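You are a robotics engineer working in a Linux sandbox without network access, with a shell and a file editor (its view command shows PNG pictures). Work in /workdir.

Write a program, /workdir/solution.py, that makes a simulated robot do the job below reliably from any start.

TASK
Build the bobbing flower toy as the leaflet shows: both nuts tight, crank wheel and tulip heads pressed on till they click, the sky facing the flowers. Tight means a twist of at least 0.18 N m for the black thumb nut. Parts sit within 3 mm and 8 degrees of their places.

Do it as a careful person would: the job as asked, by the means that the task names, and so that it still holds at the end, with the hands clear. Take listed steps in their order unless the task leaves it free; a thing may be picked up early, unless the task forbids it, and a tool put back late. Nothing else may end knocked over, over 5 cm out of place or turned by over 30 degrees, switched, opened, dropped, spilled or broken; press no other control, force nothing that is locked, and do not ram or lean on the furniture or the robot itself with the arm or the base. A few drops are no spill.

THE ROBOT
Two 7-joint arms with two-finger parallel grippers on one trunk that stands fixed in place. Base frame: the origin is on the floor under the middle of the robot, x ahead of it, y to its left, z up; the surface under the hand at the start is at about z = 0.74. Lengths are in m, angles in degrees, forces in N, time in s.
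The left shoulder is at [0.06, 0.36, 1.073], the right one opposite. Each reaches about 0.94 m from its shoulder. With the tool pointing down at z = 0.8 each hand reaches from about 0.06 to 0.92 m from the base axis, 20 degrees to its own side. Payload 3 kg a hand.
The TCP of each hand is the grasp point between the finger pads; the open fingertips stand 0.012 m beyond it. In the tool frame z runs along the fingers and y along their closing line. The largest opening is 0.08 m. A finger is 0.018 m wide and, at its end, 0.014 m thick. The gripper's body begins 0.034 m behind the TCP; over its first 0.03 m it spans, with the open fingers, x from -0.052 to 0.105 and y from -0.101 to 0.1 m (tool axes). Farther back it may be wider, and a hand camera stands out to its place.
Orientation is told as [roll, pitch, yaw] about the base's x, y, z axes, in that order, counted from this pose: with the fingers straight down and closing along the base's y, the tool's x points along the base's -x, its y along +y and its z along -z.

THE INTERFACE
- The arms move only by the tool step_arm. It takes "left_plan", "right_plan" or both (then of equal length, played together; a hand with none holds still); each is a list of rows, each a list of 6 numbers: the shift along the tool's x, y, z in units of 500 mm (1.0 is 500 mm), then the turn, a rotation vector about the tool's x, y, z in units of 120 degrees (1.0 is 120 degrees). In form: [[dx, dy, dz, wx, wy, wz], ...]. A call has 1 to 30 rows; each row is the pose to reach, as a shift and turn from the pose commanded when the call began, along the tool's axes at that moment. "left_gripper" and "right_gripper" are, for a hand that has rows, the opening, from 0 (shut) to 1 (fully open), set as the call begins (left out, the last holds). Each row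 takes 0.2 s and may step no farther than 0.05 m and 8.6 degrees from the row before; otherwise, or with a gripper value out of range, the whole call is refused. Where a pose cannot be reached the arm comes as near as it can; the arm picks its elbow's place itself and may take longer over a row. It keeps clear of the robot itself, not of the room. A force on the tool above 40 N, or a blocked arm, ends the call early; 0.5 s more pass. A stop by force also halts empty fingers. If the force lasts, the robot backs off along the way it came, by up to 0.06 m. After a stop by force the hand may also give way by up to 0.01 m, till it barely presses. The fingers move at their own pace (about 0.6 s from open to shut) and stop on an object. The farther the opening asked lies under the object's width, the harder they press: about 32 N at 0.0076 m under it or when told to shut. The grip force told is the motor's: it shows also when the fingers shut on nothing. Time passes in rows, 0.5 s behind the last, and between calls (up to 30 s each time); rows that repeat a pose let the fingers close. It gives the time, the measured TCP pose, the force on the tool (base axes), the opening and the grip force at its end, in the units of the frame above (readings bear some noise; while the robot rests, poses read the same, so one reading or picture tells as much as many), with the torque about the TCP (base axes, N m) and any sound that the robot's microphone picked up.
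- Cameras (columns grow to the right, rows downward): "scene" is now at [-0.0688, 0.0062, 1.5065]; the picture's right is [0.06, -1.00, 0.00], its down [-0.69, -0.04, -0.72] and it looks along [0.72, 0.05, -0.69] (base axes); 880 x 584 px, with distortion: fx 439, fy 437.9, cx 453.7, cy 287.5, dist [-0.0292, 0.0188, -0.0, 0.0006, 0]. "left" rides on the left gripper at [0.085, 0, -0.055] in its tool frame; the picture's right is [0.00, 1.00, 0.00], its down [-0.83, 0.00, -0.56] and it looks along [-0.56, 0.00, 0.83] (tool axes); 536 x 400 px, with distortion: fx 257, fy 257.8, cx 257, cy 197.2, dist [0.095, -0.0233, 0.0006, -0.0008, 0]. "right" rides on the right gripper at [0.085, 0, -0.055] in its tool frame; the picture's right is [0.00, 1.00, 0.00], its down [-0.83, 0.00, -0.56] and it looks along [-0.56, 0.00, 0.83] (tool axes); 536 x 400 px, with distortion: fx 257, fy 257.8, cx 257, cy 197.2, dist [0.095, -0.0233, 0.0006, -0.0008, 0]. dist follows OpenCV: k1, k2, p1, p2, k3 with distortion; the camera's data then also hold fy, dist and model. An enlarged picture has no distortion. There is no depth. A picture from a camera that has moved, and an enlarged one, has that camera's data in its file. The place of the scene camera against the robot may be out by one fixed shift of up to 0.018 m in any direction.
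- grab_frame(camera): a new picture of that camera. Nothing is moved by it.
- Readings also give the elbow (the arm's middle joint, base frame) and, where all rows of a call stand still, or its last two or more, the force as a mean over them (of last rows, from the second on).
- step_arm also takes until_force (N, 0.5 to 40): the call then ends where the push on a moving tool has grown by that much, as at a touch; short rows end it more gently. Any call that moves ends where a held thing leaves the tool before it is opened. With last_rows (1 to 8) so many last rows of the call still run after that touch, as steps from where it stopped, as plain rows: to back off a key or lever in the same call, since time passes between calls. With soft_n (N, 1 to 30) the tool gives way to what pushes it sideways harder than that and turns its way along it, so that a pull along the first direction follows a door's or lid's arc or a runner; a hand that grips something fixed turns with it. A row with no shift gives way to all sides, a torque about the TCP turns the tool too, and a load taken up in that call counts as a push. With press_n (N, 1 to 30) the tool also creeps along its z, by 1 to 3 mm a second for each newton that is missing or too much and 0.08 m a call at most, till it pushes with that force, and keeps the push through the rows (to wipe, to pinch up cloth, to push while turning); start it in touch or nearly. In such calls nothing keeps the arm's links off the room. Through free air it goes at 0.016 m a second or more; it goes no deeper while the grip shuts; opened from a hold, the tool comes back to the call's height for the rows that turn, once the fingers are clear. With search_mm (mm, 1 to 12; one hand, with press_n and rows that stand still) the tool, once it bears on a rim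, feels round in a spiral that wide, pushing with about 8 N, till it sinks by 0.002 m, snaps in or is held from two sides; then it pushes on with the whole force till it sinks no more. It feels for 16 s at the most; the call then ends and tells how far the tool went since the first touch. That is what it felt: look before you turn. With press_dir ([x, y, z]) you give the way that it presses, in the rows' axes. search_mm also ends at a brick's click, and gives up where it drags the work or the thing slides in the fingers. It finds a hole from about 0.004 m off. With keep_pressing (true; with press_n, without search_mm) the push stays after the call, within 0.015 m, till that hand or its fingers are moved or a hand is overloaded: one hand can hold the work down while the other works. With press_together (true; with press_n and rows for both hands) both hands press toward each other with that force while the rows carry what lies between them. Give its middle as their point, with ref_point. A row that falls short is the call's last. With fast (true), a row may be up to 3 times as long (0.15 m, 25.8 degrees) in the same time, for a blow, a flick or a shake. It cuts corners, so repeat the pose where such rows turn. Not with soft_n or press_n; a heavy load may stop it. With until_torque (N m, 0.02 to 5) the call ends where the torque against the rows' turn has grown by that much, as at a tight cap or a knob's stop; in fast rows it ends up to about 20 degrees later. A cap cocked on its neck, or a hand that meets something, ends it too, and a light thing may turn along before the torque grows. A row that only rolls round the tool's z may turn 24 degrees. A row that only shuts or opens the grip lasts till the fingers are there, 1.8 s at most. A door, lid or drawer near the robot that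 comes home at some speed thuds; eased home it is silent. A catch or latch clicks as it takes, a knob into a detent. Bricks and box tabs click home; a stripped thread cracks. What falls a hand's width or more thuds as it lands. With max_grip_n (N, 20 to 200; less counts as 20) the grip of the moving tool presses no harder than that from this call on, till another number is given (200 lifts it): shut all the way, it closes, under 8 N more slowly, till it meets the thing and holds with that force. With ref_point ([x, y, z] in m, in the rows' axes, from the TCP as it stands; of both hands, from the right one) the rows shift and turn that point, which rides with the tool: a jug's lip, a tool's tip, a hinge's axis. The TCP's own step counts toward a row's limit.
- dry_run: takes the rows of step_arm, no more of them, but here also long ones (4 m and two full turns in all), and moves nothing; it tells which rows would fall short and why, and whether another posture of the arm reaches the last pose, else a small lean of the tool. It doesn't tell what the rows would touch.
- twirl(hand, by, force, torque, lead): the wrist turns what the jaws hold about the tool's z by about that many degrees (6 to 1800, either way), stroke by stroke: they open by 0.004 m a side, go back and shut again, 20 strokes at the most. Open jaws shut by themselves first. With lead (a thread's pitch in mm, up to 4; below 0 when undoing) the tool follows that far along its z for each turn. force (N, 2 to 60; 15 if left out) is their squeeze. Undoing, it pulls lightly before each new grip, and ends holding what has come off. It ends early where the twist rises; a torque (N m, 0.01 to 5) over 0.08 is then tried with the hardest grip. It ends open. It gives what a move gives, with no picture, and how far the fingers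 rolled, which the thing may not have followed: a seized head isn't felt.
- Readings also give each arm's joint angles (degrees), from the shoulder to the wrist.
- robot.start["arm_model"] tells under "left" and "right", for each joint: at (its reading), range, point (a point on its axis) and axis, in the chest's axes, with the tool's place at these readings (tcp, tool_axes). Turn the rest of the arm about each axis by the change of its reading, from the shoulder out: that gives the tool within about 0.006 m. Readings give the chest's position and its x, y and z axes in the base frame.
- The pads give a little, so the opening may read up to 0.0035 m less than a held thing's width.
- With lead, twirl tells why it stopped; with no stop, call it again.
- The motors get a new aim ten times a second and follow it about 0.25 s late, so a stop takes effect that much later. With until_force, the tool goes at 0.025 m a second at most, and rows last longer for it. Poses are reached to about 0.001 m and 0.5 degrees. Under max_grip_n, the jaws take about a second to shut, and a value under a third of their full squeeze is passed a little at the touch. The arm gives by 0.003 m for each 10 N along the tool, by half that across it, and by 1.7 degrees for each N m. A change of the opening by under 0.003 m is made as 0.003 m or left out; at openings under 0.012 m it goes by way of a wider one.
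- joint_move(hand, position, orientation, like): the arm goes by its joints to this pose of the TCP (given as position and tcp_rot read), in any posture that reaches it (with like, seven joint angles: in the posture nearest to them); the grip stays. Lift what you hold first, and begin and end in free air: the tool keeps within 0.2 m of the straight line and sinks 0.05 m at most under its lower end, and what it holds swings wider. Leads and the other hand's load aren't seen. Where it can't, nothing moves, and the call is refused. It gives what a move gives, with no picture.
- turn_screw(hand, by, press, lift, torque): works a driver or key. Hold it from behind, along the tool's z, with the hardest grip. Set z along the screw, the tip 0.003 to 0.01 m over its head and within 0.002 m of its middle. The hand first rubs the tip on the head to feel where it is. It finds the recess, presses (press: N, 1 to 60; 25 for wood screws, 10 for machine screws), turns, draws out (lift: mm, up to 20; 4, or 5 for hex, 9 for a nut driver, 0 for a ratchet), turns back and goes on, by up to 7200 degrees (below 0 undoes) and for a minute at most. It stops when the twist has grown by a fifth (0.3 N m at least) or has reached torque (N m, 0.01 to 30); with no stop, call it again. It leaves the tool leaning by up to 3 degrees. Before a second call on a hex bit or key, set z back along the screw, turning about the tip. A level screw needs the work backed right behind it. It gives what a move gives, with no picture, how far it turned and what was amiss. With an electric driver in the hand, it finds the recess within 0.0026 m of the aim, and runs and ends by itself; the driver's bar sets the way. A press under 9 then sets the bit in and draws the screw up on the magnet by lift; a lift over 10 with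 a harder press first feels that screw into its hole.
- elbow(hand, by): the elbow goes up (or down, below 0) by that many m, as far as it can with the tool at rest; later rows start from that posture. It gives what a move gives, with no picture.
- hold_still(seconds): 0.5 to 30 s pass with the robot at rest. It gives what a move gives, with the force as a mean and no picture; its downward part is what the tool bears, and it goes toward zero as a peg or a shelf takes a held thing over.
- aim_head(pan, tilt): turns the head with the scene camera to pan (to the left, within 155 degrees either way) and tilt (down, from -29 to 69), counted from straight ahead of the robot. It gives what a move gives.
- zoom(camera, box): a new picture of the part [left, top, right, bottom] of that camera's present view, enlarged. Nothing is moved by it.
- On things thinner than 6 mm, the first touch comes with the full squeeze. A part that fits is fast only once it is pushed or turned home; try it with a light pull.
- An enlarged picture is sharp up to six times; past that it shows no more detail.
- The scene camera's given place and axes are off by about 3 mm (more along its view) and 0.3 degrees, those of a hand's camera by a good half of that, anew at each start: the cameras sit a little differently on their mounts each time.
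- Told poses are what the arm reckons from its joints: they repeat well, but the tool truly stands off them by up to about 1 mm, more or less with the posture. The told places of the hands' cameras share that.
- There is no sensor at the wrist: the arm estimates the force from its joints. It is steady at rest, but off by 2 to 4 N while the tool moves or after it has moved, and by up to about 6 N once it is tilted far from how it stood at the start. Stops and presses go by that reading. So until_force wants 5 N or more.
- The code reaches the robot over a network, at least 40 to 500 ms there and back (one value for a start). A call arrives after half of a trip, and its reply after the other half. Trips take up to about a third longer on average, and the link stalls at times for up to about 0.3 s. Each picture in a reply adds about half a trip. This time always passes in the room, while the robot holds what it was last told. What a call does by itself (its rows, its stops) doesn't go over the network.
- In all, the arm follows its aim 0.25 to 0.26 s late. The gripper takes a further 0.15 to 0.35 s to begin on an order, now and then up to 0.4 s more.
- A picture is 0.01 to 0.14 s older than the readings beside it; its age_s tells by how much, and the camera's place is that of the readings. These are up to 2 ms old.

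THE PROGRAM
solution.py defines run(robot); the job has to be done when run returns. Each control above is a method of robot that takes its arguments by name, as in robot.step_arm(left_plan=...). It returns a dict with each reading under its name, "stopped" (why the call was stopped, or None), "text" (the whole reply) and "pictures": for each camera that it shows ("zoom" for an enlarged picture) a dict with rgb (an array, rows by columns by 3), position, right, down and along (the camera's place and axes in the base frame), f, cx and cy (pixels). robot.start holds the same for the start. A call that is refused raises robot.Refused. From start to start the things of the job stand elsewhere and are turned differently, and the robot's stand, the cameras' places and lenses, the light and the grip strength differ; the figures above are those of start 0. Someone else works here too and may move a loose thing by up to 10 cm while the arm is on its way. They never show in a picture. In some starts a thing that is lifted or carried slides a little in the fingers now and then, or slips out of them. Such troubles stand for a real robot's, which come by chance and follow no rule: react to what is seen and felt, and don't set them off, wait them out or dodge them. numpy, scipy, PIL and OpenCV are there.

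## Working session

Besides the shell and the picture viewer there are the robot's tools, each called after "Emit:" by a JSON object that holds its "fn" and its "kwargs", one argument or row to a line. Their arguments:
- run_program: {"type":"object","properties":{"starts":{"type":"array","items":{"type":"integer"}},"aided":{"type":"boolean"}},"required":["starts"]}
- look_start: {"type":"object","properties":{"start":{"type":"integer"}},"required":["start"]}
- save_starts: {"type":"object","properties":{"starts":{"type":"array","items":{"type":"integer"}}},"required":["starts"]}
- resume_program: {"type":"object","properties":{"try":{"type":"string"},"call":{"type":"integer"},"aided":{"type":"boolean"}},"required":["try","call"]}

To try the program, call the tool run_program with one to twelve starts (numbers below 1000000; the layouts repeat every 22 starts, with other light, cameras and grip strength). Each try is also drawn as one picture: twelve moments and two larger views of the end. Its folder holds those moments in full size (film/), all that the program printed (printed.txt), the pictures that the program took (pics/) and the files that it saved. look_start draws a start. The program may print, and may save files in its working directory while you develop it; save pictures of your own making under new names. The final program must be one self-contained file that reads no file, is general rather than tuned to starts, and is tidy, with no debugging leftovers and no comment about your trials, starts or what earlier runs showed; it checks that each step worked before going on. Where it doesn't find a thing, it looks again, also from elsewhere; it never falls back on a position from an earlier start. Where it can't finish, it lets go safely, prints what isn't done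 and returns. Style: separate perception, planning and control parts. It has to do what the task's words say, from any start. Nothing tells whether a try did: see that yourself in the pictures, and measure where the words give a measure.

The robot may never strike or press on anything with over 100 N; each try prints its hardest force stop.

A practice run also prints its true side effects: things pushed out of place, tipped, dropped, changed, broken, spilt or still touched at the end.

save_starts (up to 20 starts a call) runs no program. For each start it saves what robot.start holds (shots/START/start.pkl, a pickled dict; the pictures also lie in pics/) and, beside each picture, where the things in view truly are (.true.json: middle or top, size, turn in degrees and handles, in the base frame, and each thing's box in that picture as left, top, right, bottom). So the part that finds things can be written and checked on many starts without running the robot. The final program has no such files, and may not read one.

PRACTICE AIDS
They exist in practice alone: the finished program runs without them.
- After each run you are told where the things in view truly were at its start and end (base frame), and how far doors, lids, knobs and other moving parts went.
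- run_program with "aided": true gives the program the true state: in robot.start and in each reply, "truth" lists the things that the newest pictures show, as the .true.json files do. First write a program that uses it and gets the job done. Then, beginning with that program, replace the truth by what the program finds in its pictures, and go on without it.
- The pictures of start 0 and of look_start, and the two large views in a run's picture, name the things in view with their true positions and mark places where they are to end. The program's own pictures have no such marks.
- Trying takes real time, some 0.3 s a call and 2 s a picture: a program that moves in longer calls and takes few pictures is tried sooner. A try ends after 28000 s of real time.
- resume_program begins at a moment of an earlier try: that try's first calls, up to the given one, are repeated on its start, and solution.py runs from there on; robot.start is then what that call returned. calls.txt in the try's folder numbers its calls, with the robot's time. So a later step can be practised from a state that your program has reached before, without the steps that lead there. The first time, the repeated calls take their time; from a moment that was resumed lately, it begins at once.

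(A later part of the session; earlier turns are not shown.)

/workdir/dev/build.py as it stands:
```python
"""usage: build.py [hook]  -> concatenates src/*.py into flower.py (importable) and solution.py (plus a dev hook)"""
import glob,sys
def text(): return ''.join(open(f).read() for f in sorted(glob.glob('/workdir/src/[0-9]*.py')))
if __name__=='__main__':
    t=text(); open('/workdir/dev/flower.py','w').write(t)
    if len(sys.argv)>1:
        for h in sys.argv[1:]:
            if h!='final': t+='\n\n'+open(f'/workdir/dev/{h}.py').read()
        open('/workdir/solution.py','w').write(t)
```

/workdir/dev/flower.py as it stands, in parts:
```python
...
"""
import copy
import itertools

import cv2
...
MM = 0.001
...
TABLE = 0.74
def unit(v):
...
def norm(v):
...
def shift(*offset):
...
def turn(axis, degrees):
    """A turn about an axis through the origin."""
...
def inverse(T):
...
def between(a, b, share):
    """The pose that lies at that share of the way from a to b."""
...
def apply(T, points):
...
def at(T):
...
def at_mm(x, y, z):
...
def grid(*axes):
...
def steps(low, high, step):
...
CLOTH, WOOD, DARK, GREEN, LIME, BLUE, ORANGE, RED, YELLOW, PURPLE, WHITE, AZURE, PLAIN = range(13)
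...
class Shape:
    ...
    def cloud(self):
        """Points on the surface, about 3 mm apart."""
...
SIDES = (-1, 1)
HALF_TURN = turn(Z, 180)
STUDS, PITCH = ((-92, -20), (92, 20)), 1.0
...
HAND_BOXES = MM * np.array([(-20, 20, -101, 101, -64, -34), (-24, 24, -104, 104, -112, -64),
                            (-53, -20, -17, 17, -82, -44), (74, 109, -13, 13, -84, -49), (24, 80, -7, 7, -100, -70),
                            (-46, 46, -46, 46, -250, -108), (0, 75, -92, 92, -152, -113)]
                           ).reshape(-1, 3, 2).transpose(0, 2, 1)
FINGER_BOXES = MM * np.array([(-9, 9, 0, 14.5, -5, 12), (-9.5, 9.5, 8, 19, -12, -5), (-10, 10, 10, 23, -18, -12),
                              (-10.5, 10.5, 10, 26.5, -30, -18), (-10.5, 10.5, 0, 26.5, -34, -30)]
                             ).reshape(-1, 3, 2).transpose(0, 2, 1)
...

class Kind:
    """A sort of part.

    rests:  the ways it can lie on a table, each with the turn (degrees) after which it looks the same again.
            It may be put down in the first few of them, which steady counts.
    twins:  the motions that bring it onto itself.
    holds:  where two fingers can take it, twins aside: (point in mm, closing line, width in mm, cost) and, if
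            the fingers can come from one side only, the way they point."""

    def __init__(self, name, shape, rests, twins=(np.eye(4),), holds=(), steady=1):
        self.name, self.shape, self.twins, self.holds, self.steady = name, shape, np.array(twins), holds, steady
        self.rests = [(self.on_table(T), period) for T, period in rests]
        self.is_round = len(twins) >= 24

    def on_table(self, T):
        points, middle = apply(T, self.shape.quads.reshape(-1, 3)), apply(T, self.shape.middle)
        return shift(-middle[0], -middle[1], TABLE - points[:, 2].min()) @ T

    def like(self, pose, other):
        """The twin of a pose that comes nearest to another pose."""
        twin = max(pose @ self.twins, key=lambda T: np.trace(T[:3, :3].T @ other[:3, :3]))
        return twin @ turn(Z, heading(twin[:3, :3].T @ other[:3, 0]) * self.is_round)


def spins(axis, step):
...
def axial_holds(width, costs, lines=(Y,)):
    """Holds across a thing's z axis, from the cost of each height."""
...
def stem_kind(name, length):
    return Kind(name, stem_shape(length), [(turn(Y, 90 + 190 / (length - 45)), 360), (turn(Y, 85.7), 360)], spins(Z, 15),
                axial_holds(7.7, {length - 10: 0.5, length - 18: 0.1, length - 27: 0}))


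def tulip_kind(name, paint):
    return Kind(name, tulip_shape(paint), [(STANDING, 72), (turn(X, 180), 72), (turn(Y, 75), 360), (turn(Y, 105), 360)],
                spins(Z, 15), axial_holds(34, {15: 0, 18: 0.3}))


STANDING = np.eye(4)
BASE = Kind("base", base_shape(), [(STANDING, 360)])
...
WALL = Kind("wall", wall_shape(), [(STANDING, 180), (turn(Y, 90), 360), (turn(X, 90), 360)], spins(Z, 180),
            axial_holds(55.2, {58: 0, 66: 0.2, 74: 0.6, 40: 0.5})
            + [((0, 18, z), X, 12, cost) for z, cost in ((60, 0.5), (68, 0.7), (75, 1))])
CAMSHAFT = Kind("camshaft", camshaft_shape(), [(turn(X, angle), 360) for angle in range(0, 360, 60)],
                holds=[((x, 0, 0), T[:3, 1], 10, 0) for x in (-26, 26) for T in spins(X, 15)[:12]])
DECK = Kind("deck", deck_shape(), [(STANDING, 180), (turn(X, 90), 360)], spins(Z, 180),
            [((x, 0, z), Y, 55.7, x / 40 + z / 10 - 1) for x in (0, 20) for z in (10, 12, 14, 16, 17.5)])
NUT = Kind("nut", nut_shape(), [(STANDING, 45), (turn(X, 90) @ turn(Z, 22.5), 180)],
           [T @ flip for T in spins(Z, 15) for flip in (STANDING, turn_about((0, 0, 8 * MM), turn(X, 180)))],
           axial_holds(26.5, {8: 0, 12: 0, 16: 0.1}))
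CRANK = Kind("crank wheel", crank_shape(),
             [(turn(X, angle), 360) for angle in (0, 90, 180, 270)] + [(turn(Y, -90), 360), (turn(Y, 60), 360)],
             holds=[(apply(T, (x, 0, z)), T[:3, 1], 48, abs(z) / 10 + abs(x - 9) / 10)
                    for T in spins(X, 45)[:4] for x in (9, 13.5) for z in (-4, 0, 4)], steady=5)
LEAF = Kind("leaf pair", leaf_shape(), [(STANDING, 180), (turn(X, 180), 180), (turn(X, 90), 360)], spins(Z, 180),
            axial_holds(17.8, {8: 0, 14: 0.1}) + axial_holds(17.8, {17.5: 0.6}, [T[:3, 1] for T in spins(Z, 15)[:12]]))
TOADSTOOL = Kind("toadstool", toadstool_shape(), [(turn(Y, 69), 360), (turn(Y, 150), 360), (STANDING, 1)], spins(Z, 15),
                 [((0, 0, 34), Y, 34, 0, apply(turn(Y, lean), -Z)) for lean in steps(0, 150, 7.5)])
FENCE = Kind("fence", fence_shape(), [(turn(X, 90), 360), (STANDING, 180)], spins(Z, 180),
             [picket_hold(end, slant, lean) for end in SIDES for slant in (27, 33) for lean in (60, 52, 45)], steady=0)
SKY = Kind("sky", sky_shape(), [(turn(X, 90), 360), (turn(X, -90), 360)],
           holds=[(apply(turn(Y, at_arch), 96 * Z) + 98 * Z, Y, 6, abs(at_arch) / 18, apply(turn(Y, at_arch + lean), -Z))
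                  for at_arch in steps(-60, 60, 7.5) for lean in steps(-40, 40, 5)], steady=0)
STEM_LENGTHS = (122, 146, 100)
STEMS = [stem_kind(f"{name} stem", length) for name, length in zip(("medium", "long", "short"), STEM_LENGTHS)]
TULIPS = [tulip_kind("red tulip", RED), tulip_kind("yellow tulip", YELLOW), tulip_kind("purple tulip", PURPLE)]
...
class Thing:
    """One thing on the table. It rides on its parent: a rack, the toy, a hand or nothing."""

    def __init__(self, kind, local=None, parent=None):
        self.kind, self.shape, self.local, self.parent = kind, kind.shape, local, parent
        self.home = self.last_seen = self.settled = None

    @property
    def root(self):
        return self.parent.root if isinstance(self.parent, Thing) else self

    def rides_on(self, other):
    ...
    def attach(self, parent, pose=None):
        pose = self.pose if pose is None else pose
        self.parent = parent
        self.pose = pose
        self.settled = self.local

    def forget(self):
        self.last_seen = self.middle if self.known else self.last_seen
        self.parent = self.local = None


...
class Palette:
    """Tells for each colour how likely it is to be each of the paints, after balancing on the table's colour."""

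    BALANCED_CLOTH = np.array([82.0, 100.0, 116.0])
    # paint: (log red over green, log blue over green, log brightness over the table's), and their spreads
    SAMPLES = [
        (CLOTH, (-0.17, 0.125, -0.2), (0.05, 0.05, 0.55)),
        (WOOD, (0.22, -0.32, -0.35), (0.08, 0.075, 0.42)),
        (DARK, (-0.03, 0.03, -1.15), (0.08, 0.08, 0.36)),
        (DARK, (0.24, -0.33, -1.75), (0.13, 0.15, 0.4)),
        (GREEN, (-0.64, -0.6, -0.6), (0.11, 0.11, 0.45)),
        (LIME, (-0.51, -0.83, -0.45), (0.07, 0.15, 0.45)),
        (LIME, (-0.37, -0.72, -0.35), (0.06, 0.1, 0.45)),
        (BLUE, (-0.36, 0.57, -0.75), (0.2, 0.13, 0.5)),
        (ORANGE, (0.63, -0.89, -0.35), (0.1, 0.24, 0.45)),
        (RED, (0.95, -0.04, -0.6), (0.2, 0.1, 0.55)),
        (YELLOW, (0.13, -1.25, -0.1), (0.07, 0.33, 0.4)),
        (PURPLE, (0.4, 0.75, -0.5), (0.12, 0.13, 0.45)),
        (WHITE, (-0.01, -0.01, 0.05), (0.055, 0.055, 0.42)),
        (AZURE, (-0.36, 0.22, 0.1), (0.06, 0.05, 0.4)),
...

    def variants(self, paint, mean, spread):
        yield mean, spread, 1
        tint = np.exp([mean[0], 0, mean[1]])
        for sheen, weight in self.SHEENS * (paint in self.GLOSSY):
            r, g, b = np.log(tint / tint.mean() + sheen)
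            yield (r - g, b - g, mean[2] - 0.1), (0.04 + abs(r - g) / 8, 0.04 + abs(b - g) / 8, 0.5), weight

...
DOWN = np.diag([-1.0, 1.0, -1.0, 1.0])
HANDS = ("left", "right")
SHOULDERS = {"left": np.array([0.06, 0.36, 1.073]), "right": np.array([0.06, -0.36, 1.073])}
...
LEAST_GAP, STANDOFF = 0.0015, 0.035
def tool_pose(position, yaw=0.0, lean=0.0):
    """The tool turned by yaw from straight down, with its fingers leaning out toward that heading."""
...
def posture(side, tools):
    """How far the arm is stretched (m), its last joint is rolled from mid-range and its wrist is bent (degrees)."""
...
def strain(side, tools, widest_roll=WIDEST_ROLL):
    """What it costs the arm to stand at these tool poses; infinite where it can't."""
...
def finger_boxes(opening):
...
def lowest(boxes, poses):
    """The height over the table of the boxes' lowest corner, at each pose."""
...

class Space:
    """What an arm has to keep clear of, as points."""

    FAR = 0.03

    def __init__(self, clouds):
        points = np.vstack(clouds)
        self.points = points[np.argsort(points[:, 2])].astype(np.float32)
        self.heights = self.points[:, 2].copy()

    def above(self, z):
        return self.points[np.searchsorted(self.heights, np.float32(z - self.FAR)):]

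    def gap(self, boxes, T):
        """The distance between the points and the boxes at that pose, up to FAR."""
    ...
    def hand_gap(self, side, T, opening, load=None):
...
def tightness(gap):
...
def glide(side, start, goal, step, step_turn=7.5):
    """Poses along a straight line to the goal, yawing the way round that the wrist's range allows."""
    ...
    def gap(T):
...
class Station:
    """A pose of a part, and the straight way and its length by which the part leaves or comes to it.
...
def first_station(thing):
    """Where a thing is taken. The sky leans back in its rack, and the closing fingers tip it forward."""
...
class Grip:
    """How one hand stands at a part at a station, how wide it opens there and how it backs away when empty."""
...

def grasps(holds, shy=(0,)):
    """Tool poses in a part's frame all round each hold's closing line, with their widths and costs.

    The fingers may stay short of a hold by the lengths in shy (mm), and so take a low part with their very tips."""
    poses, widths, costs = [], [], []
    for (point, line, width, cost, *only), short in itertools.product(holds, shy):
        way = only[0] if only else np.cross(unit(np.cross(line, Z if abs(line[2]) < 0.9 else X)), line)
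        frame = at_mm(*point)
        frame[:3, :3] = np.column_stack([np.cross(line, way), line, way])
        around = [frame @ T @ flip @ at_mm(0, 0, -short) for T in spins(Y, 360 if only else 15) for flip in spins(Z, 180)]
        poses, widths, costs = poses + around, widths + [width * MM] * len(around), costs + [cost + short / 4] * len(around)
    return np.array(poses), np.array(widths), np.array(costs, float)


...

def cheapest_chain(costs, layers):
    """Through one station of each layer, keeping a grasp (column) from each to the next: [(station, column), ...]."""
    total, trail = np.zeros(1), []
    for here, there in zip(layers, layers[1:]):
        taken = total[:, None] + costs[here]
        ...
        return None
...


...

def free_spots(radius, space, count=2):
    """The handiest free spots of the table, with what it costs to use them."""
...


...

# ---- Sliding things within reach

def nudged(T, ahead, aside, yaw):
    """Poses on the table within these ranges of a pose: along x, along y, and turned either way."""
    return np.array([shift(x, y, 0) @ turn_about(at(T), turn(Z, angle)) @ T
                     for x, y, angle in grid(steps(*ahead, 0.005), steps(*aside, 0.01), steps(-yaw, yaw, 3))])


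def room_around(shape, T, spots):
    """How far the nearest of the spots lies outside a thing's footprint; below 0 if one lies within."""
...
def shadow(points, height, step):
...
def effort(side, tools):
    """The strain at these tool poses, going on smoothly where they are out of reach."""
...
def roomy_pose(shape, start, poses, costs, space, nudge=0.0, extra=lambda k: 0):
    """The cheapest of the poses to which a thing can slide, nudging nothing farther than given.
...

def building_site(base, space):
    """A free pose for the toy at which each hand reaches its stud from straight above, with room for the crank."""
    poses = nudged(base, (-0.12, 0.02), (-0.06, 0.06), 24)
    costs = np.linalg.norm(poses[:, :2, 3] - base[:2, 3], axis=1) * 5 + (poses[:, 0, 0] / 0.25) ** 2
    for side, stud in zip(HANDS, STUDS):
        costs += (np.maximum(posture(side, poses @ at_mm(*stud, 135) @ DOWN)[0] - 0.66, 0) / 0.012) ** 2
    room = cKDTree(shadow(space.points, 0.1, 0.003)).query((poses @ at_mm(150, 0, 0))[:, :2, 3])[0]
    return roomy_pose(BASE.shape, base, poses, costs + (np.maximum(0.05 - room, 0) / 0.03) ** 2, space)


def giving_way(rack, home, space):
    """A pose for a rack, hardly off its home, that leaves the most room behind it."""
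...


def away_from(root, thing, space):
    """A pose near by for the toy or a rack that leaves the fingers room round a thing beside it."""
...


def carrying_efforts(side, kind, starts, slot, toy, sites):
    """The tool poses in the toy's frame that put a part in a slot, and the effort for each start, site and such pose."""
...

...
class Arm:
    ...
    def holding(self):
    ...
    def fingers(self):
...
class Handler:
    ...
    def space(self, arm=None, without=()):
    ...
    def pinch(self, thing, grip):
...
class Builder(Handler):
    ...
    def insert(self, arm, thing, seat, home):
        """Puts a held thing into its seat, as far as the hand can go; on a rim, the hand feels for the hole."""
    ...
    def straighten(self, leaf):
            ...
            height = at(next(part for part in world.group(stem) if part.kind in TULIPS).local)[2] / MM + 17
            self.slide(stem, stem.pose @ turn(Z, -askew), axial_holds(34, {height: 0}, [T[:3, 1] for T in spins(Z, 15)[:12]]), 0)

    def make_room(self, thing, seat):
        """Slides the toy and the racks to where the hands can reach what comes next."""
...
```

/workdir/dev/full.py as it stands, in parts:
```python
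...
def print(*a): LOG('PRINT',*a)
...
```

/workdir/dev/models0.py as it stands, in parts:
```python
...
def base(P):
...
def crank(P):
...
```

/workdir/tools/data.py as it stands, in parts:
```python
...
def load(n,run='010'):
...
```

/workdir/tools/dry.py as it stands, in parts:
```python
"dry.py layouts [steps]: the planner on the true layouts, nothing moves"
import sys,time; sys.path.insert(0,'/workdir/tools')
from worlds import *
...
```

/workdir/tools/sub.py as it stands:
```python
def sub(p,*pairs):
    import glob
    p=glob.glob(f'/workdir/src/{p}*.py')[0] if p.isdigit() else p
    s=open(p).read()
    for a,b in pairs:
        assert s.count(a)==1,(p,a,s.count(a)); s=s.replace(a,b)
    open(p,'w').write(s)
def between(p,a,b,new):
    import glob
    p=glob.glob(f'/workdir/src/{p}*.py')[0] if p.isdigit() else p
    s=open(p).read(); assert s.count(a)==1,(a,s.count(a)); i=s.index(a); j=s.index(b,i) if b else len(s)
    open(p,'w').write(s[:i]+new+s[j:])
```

```bash
cd /workdir && cat > /tmp/e1.py <<'E'
import sys; sys.path.insert(0,'/workdir/tools')
from sub import *
sub('10',("import copy\n","import copy\nimport functools\n"))
# ---- kinds
between('25','class Kind:','    def on_table','''class Kind:
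    """A sort of part.

    rests:      the ways it can lie on a table, the usual one first, each with the turn (degrees) after which it
                looks the same again. Between two carries it is put down in the first few, which steady counts.
    twins:      the motions that bring it onto itself.
    holds:      where two fingers can take it, twins aside: (point in mm, closing line, width in mm, cost) and, if
                the fingers can come from one side only, the way they point.
    makeshifts: further holds, for when it has fallen."""

    def __init__(self, name, shape, rests, twins=(np.eye(4),), holds=(), makeshifts=(), steady=1):
        self.name, self.shape, self.twins, self.steady = name, shape, np.array(twins), steady
        self.holds, self.makeshifts = list(holds), list(makeshifts)
        self.rests = [(self.on_table(T), period) for T, period in rests]
        self.is_round = len(twins) >= 24

''')
sub('25',
("""                axial_holds(7.7, {length - 10: 0.5, length - 18: 0.1, length - 27: 0}))""",
"""                axial_holds(7.7, {length - 10: 0.5, length - 18: 0.1, length - 27: 0}),
                axial_holds(7.7, {length - 34: 0.2, length - 59: 1, 20: 2}))"""),
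("""spins(Z, 15), axial_holds(34, {15: 0, 18: 0.3}))""","""spins(Z, 15), axial_holds(34, {15: 0, 18: 0.3}), [((6, 0, 15), Z, 30, 2)])"""),
("""((60, 0.5), (68, 0.7), (75, 1))])""","""((60, 0.5), (68, 0.7), (75, 1))],
            axial_holds(55.2, {24: 1, 49: 0.3}) + [((0, y, z), X, 12, 1) for y in (0, 18) for z in (22, 38)])"""),
("""                holds=[((x, 0, 0), T[:3, 1], 10, 0) for x in (-26, 26) for T in spins(X, 15)[:12]])""",
"""                holds=[((x, 0, 0), T[:3, 1], 10, 0) for x in (-26, 26) for T in spins(X, 15)[:12]],
                makeshifts=[((x, 0, 0), T[:3, 1], 10, 2) for x in (-80, 80) for T in spins(X, 30)[:6]])"""),
("""for z in (10, 12, 14, 16, 17.5)])""","""for z in (10, 12, 14, 16, 17.5)],
            [((x, 0, 6), Y, 55.7, 0.5 + x / 40) for x in (0, 40, 80)] + [((26, y, 6), Z, 12, 1) for y in (-16, 16)])"""),
("""           axial_holds(26.5, {8: 0, 12: 0, 16: 0.1}))""","""           axial_holds(26.5, {8: 0, 12: 0, 16: 0.1}), [((7, 0, 8), Z, 16, 1)])"""),
("""for z in (-4, 0, 4)], steady=5)""","""for z in (-4, 0, 4)],
             makeshifts=[(apply(T, (9, 0, 15)), X, 17.5, 1) for T in spins(X, 90)[1:]], steady=5)"""),
("""[T[:3, 1] for T in spins(Z, 15)[:12]]))
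TOAD""","""[T[:3, 1] for T in spins(Z, 15)[:12]]),
            [((0, 0, 2), X, 48.4, 1.5), ((16, 0, 2), Y, 14, 2), ((0, 0, 7.5), Z, 15, 2)])
TOAD"""),
("""(turn(Y, 150), 360), (STANDING, 1)]""","""(turn(Y, 150), 360)]"""),
("""for lean in steps(0, 150, 7.5)])""","""for lean in steps(0, 150, 7.5)],
                 axial_holds(34, {34: 0.5}) + axial_holds(13.8, {21: 1}))"""),
("""[(turn(X, 90), 360), (STANDING, 180)]""","""[(turn(X, 90), 360)]"""),
("""for lean in (60, 52, 45)], steady=0)""","""for lean in (60, 52, 45)],
             [((0, 0, 27), Z, 53.7, 1), ((0, 0, 7), X, 60, 1)] + [((x, 0, 24), Y, 6, 1.5) for x in (0, 55, -55)], steady=0)"""),
("""for lean in steps(-40, 40, 5)], steady=0)""","""for lean in steps(-40, 40, 5)],
           makeshifts=[((84 * side, 0, z), Y, 6, 3) for side in SIDES for z in (60, 110)], steady=0)"""),
('''It rides on its parent: a rack, the toy, a hand or nothing."""''','''It rides on its parent: a rack, the toy, a hand or nothing.

    Lost: it has been out of sight, and hasn't been seen from several sides since."""'''),
("""        self.home = self.last_seen = self.settled = None
""","""        self.home = self.last_seen = self.settled = None
        self.lost, self.doubts = False, 0
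"""),
("""        self.settled = self.local

""","""        self.settled, self.doubts = self.local, 0

"""),
("""        self.last_seen = self.middle if self.known else self.last_seen
        self.parent = self.local = None""","""        self.last_seen = self.middle if self.known and not self.lost else self.last_seen
        self.parent, self.local, self.lost = None, None, self.last_seen is not None"""))
# ---- palette
sub('30',("""        (DARK, (0.24, -0.33, -1.75), (0.13, 0.15, 0.4)),
""","""        (DARK, (0.24, -0.33, -1.75), (0.13, 0.15, 0.4)),
        (DARK, (0.0, 0.0, -0.3), (0.06, 0.06, 0.4), 0.6),
"""),
("""log brightness over the table's), and their spreads""","""log brightness over the table's), their spreads and, if rare, a weight"""),
("""    def variants(self, paint, mean, spread):
        yield mean, spread, 1
""","""    def variants(self, paint, mean, spread, weight=1):
        yield mean, spread, weight
"""))
# ---- planning
between('50','class Space:','    def above','''def inscribed_balls(boxes):
    for low, high in boxes:
        radius = (high - low).min() / 2
        yield from ((centre, radius) for centre in grid(*[steps(a + radius, b - radius, 1.5 * radius) for a, b in zip(low, high)]))


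class Space:
    """What an arm has to keep clear of, as points, and the tool poses that it had better shun."""

    FAR = 0.03
    MAP_CORNER, MAP_SIZE, MAP_STEP = np.array([0.4, -0.7]), np.array([200, 350]), 0.004
    BALLS = [(*ball, side) for side in SIDES for ball in inscribed_balls(np.sort(FINGER_BOXES * (1, side, 1), axis=1))]
    BALLS += [(*ball, 0) for ball in inscribed_balls(HAND_BOXES)]

    def __init__(self, clouds, shunned=()):
        points = np.vstack(clouds)
        self.points = points[np.argsort(points[:, 2])].astype(np.float32)
        self.heights, self.shunned = self.points[:, 2].copy(), shunned

    @functools.cached_property
    def tree(self):
        return cKDTree(self.points, balanced_tree=False)

    @functools.cached_property
    def floor_map(self):
        free = np.ones(self.MAP_SIZE, np.uint8)
        free[self.cells(self.points[self.heights < TABLE + 0.2])] = 0
        return cv2.distanceTransform(free, cv2.DIST_L2, 5) * self.MAP_STEP

    def cells(self, points):
        cells = np.clip((points[..., :2] - self.MAP_CORNER) / self.MAP_STEP + 0.5, 0, self.MAP_SIZE - 1).astype(int)
        return cells[..., 0], cells[..., 1]

    def room(self, points):
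        """How far it is from each of the points to the nearest thing, seen from above."""
        return self.floor_map[self.cells(points)]

    def aversion(self, tools):
        cost = 0
        for T in self.shunned:
            likeness = np.einsum("...ij,ij->...", tools[..., :3, :3], T[:3, :3])
            cost = cost + 1.5 * np.exp(5 * (likeness - 3) - ((tools[..., :3, 3] - at(T)) ** 2).sum(axis=-1) / 0.1 ** 2)
        return cost

    def admits(self, tools, openings):
        """A quick and rough test of many tool poses, which only those fail that are surely blocked."""
        free = np.ones(len(tools), bool)
        for centre, radius, side in self.BALLS:
            T = tools[free]
            points = T[:, :3, 3] + T[:, :3, :3] @ centre + T[:, :3, 1] * side * openings[free, None] / 2
            free[free] = np.isinf(self.tree.query(points, distance_upper_bound=radius + LEAST_GAP)[0])
        return free

''')
between('50','def grasps(','def cheapest_chain','''def grasps(holds, bites=()):
    """Tool poses in a part's frame all round each hold's closing line, with their widths and costs.

    With bites (mm) come further ones, in which the fingertips' corners reach only so far past the hold."""
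    nips = [(quarter @ at_mm(0, 0, bite - 12 * np.cos(np.radians(lean)) - 9 * np.sin(np.radians(abs(lean)))) @ turn(Y, lean),
             (13 - bite) / 4) for quarter in spins(Y, 90) for lean in steps(-60, 60, 15) for bite in bites]
    all_round, found = [(T, 0) for T in spins(Y, 15)] + nips, []
    for point, line, width, cost, *only in holds:
        way = only[0] if only else np.cross(unit(np.cross(line, Z if abs(line[2]) < 0.9 else X)), line)
        frame = at_mm(*point)
        frame[:3, :3] = np.column_stack([np.cross(line, way), line, way])
        found += [(frame @ T @ flip, width * MM, cost + extra)
                  for T, extra in all_round[:1 if only else None] for flip in (STANDING, HALF_TURN)]
    return tuple(np.array(column) for column in zip(*found))


@functools.cache
def all_grasps(kind):
    """Every grasp by which a part can be taken at a pinch."""
    poses, widths, costs = grasps(kind.holds + kind.makeshifts, (3.5, 6, 10))
    sound = Space([kind.shape.cloud]).admits(poses, widths + 0.007)
    return poses[sound], widths[sound], costs[sound]


def station_costs(kind, options, station, space, hands=HANDS, screened=True):
    """A first guess of what it costs to be at a station, for each hand, grasp and twin."""
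    poses, widths, costs = options
    tools = station.pose @ kind.twins[None] @ poses[:, None]
    strains = np.array([strain(side, tools) + (0 if side in hands else np.inf) for side in HANDS])
    able = (lowest(finger_boxes(0.02), tools) > 0.001) & (lowest(HAND_BOXES, tools) > LEAST_GAP) & np.isfinite(strains).any(axis=0)
    if station.square:
        able &= -tools[..., :3, 2] @ station.way > np.cos(np.radians(5))
    if screened:
        able[able] = space.admits(tools[able], widths[np.nonzero(able)[0]] + min(station.spares))
    return np.where(able, strains, np.inf) + costs[:, None] / 2 + station.cost + space.aversion(tools)


def plan_carries(kind, options, layers, space, holding=None, hands=HANDS):
    """The cheapest chain of carries through one station of each layer, as pairs of grips; or None.

    The options are the grasps to choose from. A part that is in a hand already comes with holding: (side, tool pose
    in the part's frame, width). Clearances are checked closely only for the chain in the lead."""
    if not all(layers):
        return None
    if holding:
        options = [np.concatenate([column, [own]]) for column, own in zip(options, (*holding[1:], 0))]
    poses, widths, _ = options
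    stations = [station for layer in layers for station in layer]
    table = np.array([station_costs(kind, options, station, space, hands, layer in (layers[0], layers[-1])).astype(np.float32)
                      for layer in layers for station in layer])
    grips, own = {}, {}
    if holding:
        table[0], table[1:, 1 - HANDS.index(holding[0]), -1] = np.inf, np.inf
        table[0, HANDS.index(holding[0]), -1, 0] = 0
        grips[0, HANDS.index(holding[0]), len(poses) - 1, 0] = None
    cheapest = table.min(axis=-1).reshape(len(stations), -1)
    numbers = np.split(np.arange(len(stations)), np.cumsum([len(layer) for layer in layers[:-1]]))
    for _ in range(2500):
        chain = cheapest_chain(cheapest, numbers)
        if chain is None:
            return None
        entries = [(index, *divmod(column, len(poses))) for index, column in chain]
        entries = [(*entry, int(table[entry].argmin())) for entry in entries]
        unchecked = [entry for entry in entries if entry not in grips]
        if not unchecked:
            return [(grips[a], grips[b]) for a, b in zip(entries[::2], entries[1::2])]
        for index, hand, grasp, twin in unchecked:
            station = stations[index]
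            if index not in own:
                own[index] = Space([apply(station.pose, kind.shape.cloud)])
            grip = Grip(HANDS[hand], station.pose @ kind.twins[twin] @ poses[grasp], widths[grasp], station, space, own[index])
            grips[index, hand, grasp, twin] = grip
            table[index, hand, grasp, twin] += grip.cost
            cheapest[index, hand * len(poses) + grasp] = table[index, hand, grasp].min()
            if np.isinf(grip.cost):
                break
    return None


''')
between('50','def free_spots(','# ---- Sliding things','''def handiness(points, space):
    """What it costs to take a part that covers these points (the last axis but one), for want of room and reach."""
    middle = points.mean(axis=-2)
    stretch = np.hypot(middle[..., 0] - SHOULDERS["left"][0], abs(middle[..., 1]) - SHOULDERS["left"][1])
    crowding = (np.maximum(0.05 - space.room(points).min(axis=-1), 0) / 0.025) ** 2
    on_table = (points[..., 0].min(axis=-1) > 0.515) & (abs(points[..., 1]).max(axis=-1) < 0.5)
    return np.where(on_table, crowding + (np.maximum(stretch - 0.7, 0) / 0.05) ** 2, np.inf)


def free_places(shape, T, space, cost=0.0):
    """Stations for a part that stands like that, at the two handiest free spots of the table."""
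    T = shift(-apply(T, shape.middle) * (1, 1, 0)) @ T
    spots = grid(steps(0.56, 0.76, 0.02), steps(-0.4, 0.4, 0.02))
    points = spots[:, None] + shadow(apply(T, shape.cloud), 0.3, max(shape.radius / 10, 0.004))
    costs = handiness(points, space) + np.hypot(spots[:, 0] - 0.58, spots[:, 1]) * 6
    costs[space.room(points).min(axis=1) < 0.01] = np.inf
    for _ in range(2):
        k = costs.argmin()
        if np.isfinite(costs[k]):
            yield Station(shift(*spots[k], 0) @ T, cost=cost + costs[k] / 2)
            costs[np.linalg.norm(spots - spots[k], axis=1) < 0.1] = np.inf


def resting_places(kind, rests, space):
    """Stations where a part can be put down to be taken anew."""
    return [station for T, period in rests for yaw in range(0, period, 45)
            for station in free_places(kind.shape, turn(Z, yaw) @ T, space)]


# ---- Fallen parts

DIRECTIONS = cKDTree(unit([v for v in grid(*[range(-12, 13)] * 3) if abs(v).max() == 12]))
TILTS = np.array([turn(X, aside) @ tool_pose((0, 0, 0), 0, lean) for aside in (0, -25, 25) for lean in steps(-67.5, 67.5, 7.5)])


@functools.cache
def toppling(kind):
    """A part's centre of mass and, for each of the directions in it that may point up: how high that centre stands,
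    how high it ends when the part topples from there, and how far the part then is from its usual rest (degrees)."""
    centre, ups = kind.shape.cloud.mean(axis=0), DIRECTIONS.data
    heights = ((centre - np.unique(kind.shape.quads.reshape(-1, 3), axis=0)) @ ups.T).max(axis=0)
    near = DIRECTIONS.query(ups, 9)[1]
    end = near[np.arange(len(ups)), heights[near].argmin(axis=1)]
    for _ in range(7):
        end = end[end]
    usual = (kind.rests[0][0] @ kind.twins)[:, 2, :3]
    return centre, heights, heights[end], np.degrees(np.arccos(np.clip((ups[end] @ usual.T).max(axis=1), -1, 1)))


def lettings_go(kind, poses):
    """For each of these grasps and each tilt of the tool: how low over the table the fingers can let the part go,
    and what that costs, by how far it has to topple and how it will lie."""
    centre, heights, end_heights, astray = toppling(kind)
    ups = np.einsum("gij,tj->gti", poses[:, :3, :3], TILTS[:, 2, :3])
    k = DIRECTIONS.query(ups)[1]
    above_centre = np.einsum("gti,gi->gt", ups, poses[:, :3, 3] - centre)
    hand = -TABLE - np.minimum(lowest(HAND_BOXES, TILTS) - 0.003, lowest(finger_boxes(0.06), TILTS))
    height = np.maximum(heights[k] + above_centre, hand) + 0.002
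    return height, (height - above_centre - end_heights[k]) / 0.004 + astray[k] / 15


def lowering_places(load, space):
    """Stations at which a load may be let go, however it lies in the fingers."""
    (height,), (costs,) = lettings_go(load.kind, inverse(load.local)[None])
    return [station for k in np.argsort(costs)[:8] for yaw in spins(Z, 45)
            for station in free_places(load.shape, shift(0, 0, TABLE + height[k]) @ yaw @ TILTS[k] @ load.local, space, costs[k])]


def rescuing_grip(thing, space):
    """The grip by which a fallen part is best taken to be laid down anew; or None."""
    poses, widths, costs = all_grasps(thing.kind)
    here = [first_station(thing)]
    chain = plan_carries(thing.kind, (poses, widths, costs + 2 * lettings_go(thing.kind, poses)[1].min(axis=1)), [here, here], space)
    return chain and chain[0][0]


def raking(thing, space):
    """How shut fingers can push a part to a handier place: the hand, and the tool's poses before and after; or None."""
    points = apply(thing.pose, thing.shape.cloud)
    own, spots, middle = Space([points]), shadow(points, 0.1, 0.004), points.mean(axis=0)
    pushes = []
    for way in np.array(spins(Z, 15))[:, :3, 0]:
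        lengths = steps(0.01, 0.1, 0.01)
        covered = spots + lengths[:, None, None] * way[:2]
        clear = np.minimum.accumulate(space.room(covered).min(axis=1)) >= min(space.room(spots).min(), 0.004)
        costs = np.where(clear & (lengths > 0.025), handiness(covered, space) + lengths * 8, np.inf)
        pushes.append((costs.min() - handiness(spots, space), way, lengths[costs.argmin()]))
    tools = np.array([tool_pose((0, 0, TABLE), yaw, lean) for yaw in range(0, 360, 15) for lean in (0, 15, -15, 30, 45)])
    tools[:, 2, 3] += 0.002 - lowest(finger_boxes(0), tools)
    tips = tools[:, :3, 2] * 0.008
    for gain, way, length in sorted(pushes, key=lambda push: push[0]):
        line = abs(np.cross(points - middle, way)[:, 2]) < 0.012
        behind = middle + way * (((points[line] - middle) @ way).min() - 0.022)
        firsts = tools.copy()
        firsts[:, :2, 3] = behind[:2] - tips[:, :2]
        lasts = shift(way * (length + 0.01)) @ firsts
        costs = np.array([np.maximum(strain(side, firsts), strain(side, lasts)) for side in HANDS]) + space.aversion(firsts)
        costs[:, ~space.admits(firsts, np.zeros(len(firsts)))] = np.inf
        for hand, k in zip(*np.unravel_index(np.argsort(costs, axis=None), costs.shape)):
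            if gain > 0 or np.isinf(costs[hand, k]):
                break
            down = [shift(0, 0, rise) @ firsts[k] for rise in (0, 0.015, 0.035)]
            if (min(own.gap(np.vstack([HAND_BOXES, finger_boxes(0)]), T) for T in down) > LEAST_GAP
                    and all(space.hand_gap(HANDS[hand], T, 0) > 0.003 for T in down + glide(HANDS[hand], firsts[k], lasts[k], 0.015))):
                return HANDS[hand], firsts[k], lasts[k]
    return None


''')
between('50','def building_site(','def giving_way','''def building_site(base, space):
    """A free pose for the toy at which each hand reaches its stud from straight above, with room for the crank."""
    poses = nudged(shift(0.74, 0.04, TABLE) @ turn(Z, -90), (-0.08, 0.09), (-0.1, 0.1), 15)
    costs = np.linalg.norm(poses[:, :2, 3] - base[:2, 3], axis=1) * 5 + (poses[:, 0, 0] / 0.25) ** 2
    for side, stud in zip(HANDS, STUDS):
        costs += (np.maximum(posture(side, poses @ at_mm(*stud, 135) @ DOWN)[0] - 0.66, 0) / 0.012) ** 2
    room = space.room((poses @ at_mm(150, 0, 0))[:, :2, 3])
    return roomy_pose(BASE.shape, base, poses, costs + (np.maximum(0.05 - room, 0) / 0.03) ** 2, space)


''')
between('50','def away_from(','def carrying_efforts','''def away_from(thing, base, space):
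    """A free pose for the toy that leaves a hand room round a thing beside it."""
    poses = nudged(base, (-0.08, 0.04), (-0.16, 0.16), 18, 2)
    spots = shadow(apply(thing.pose, thing.shape.cloud), 0.1, 0.006)
    room = np.array([[room_around(BASE.shape, between(base, T, share), spots) for share in (0, 0.2, 1)] for T in poses])
    costs = np.maximum(0.11 - room[:, 2], 0) / 0.008 + np.linalg.norm(poses[:, :3, 3] - at(base), axis=1) * 10
    costs += (np.maximum(poses[:, 0, 3] - 0.75, 0) / 0.02) ** 2 + (poses[:, 0, 0] / 0.3) ** 2
    return roomy_pose(BASE.shape, base, poses, np.where(room[:, 1] < room[:, 0] - 0.001, np.inf, costs), space)


def presenting(thing, base, toy, space):
    """A free pose for the toy at which a hand gets best at a part that has fallen onto it."""
    tools, widths, costs = all_grasps(thing.kind)
    tools = (thing.pose @ thing.kind.twins[:, None] @ tools).reshape(-1, 4, 4)
    widths, costs = np.tile(widths + 0.007, len(thing.kind.twins)), np.tile(costs, len(thing.kind.twins))
    close_by = Space([apply(base, toy)])
    likely = np.flatnonzero((tools[:, 2, 2] < -0.3) & (lowest(HAND_BOXES, tools) > LEAST_GAP))
    likely = likely[close_by.admits(tools[likely], widths[likely])]
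    likely = likely[::1 + len(likely) // 400]
    costs = costs[likely] + [tightness(close_by.gap(np.vstack([HAND_BOXES, finger_boxes(widths[k])]), tools[k])) for k in likely]
    tools, costs = inverse(base) @ tools[likely[np.isfinite(costs)]], costs[np.isfinite(costs)]
    poses = nudged(shift(at(base)) @ turn(Z, -90), (-0.1, 0.02), (-0.12, 0.12), 54, 3)
    efforts = np.min([(effort(side, poses[:, None] @ tools) + costs).min(axis=1, initial=np.inf) for side in HANDS], axis=0)
    moved = np.linalg.norm((poses - base)[:, :3, 3], axis=1) + 0.1 * np.linalg.norm((poses - base)[:, :3, 0], axis=1)
    return roomy_pose(BASE.shape, base, poses, efforts + 10 * moved, space)


''')
sub('50',('''def nudged(T, ahead, aside, yaw):''','''def nudged(T, ahead, aside, yaw, coarseness=1):'''),
('''                     for x, y, angle in grid(steps(*ahead, 0.005), steps(*aside, 0.01), steps(-yaw, yaw, 3))])''',
'''                     for x, y, angle in grid(steps(*ahead, 0.005 * coarseness), steps(*aside, 0.01 * coarseness),
                                             steps(-yaw, yaw, 3 * coarseness))])'''))
E
python /tmp/e1.py && python dev/build.py && python -c "
import sys,time; sys.path.insert(0,'dev')
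from flower import *
for k in (WALL,CAMSHAFT,DECK,NUT,CRANK,STEMS[0],LEAF,TULIPS[0],TOADSTOOL,FENCE,SKY):
    t=time.time(); g=all_grasps(k); c,h,e,a=toppling(k); u,n=np.unique((a/10).round()*10,return_counts=True); print(k.name,len(g[0]),round(time.time()-t,1),{int(x):round(y/len(a),2) for x,y in zip(u,n) if y>15})
print(len(Space.BALLS))
"
```

```text
wall 2358 0.2 {0: np.float64(0.01), 90: np.float64(0.98), 180: np.float64(0.01)}
camshaft 3663 0.6 {0: np.float64(0.04), 90: np.float64(0.73), 120: np.float64(0.23)}
deck 1475 0.3 {0: np.float64(0.46), 90: np.float64(0.05), 150: np.float64(0.36), 180: np.float64(0.13)}
nut 1056 0.1 {0: np.float64(0.63), 90: np.float64(0.37)}
crank wheel 6845 0.5 {0: np.float64(0.02), 40: np.float64(0.08), 60: np.float64(0.06), 70: np.float64(0.23), 90: np.float64(0.37), 110: np.float64(0.01), 130: np.float64(0.09), 140: np.float64(0.1), 180: np.float64(0.04)}
medium stem 1144 0.1 {0: np.float64(0.92), 10: np.float64(0.08)}
leaf pair 4162 0.3 {0: np.float64(0.38), 90: np.float64(0.49), 140: np.float64(0.02), 180: np.float64(0.11)}
red tulip 792 0.1 {0: np.float64(0.04), 40: np.float64(0.07), 50: np.float64(0.13), 90: np.float64(0.62), 180: np.float64(0.14)}
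toadstool 516 0.1 {0: np.float64(0.27), 10: np.float64(0.36), 30: np.float64(0.06), 60: np.float64(0.25), 110: np.float64(0.06)}
fence 752 0.1 {0: np.float64(0.96), 90: np.float64(0.04)}
sky 894 0.2 {0: np.float64(0.49), 180: np.float64(0.51)}
203
```

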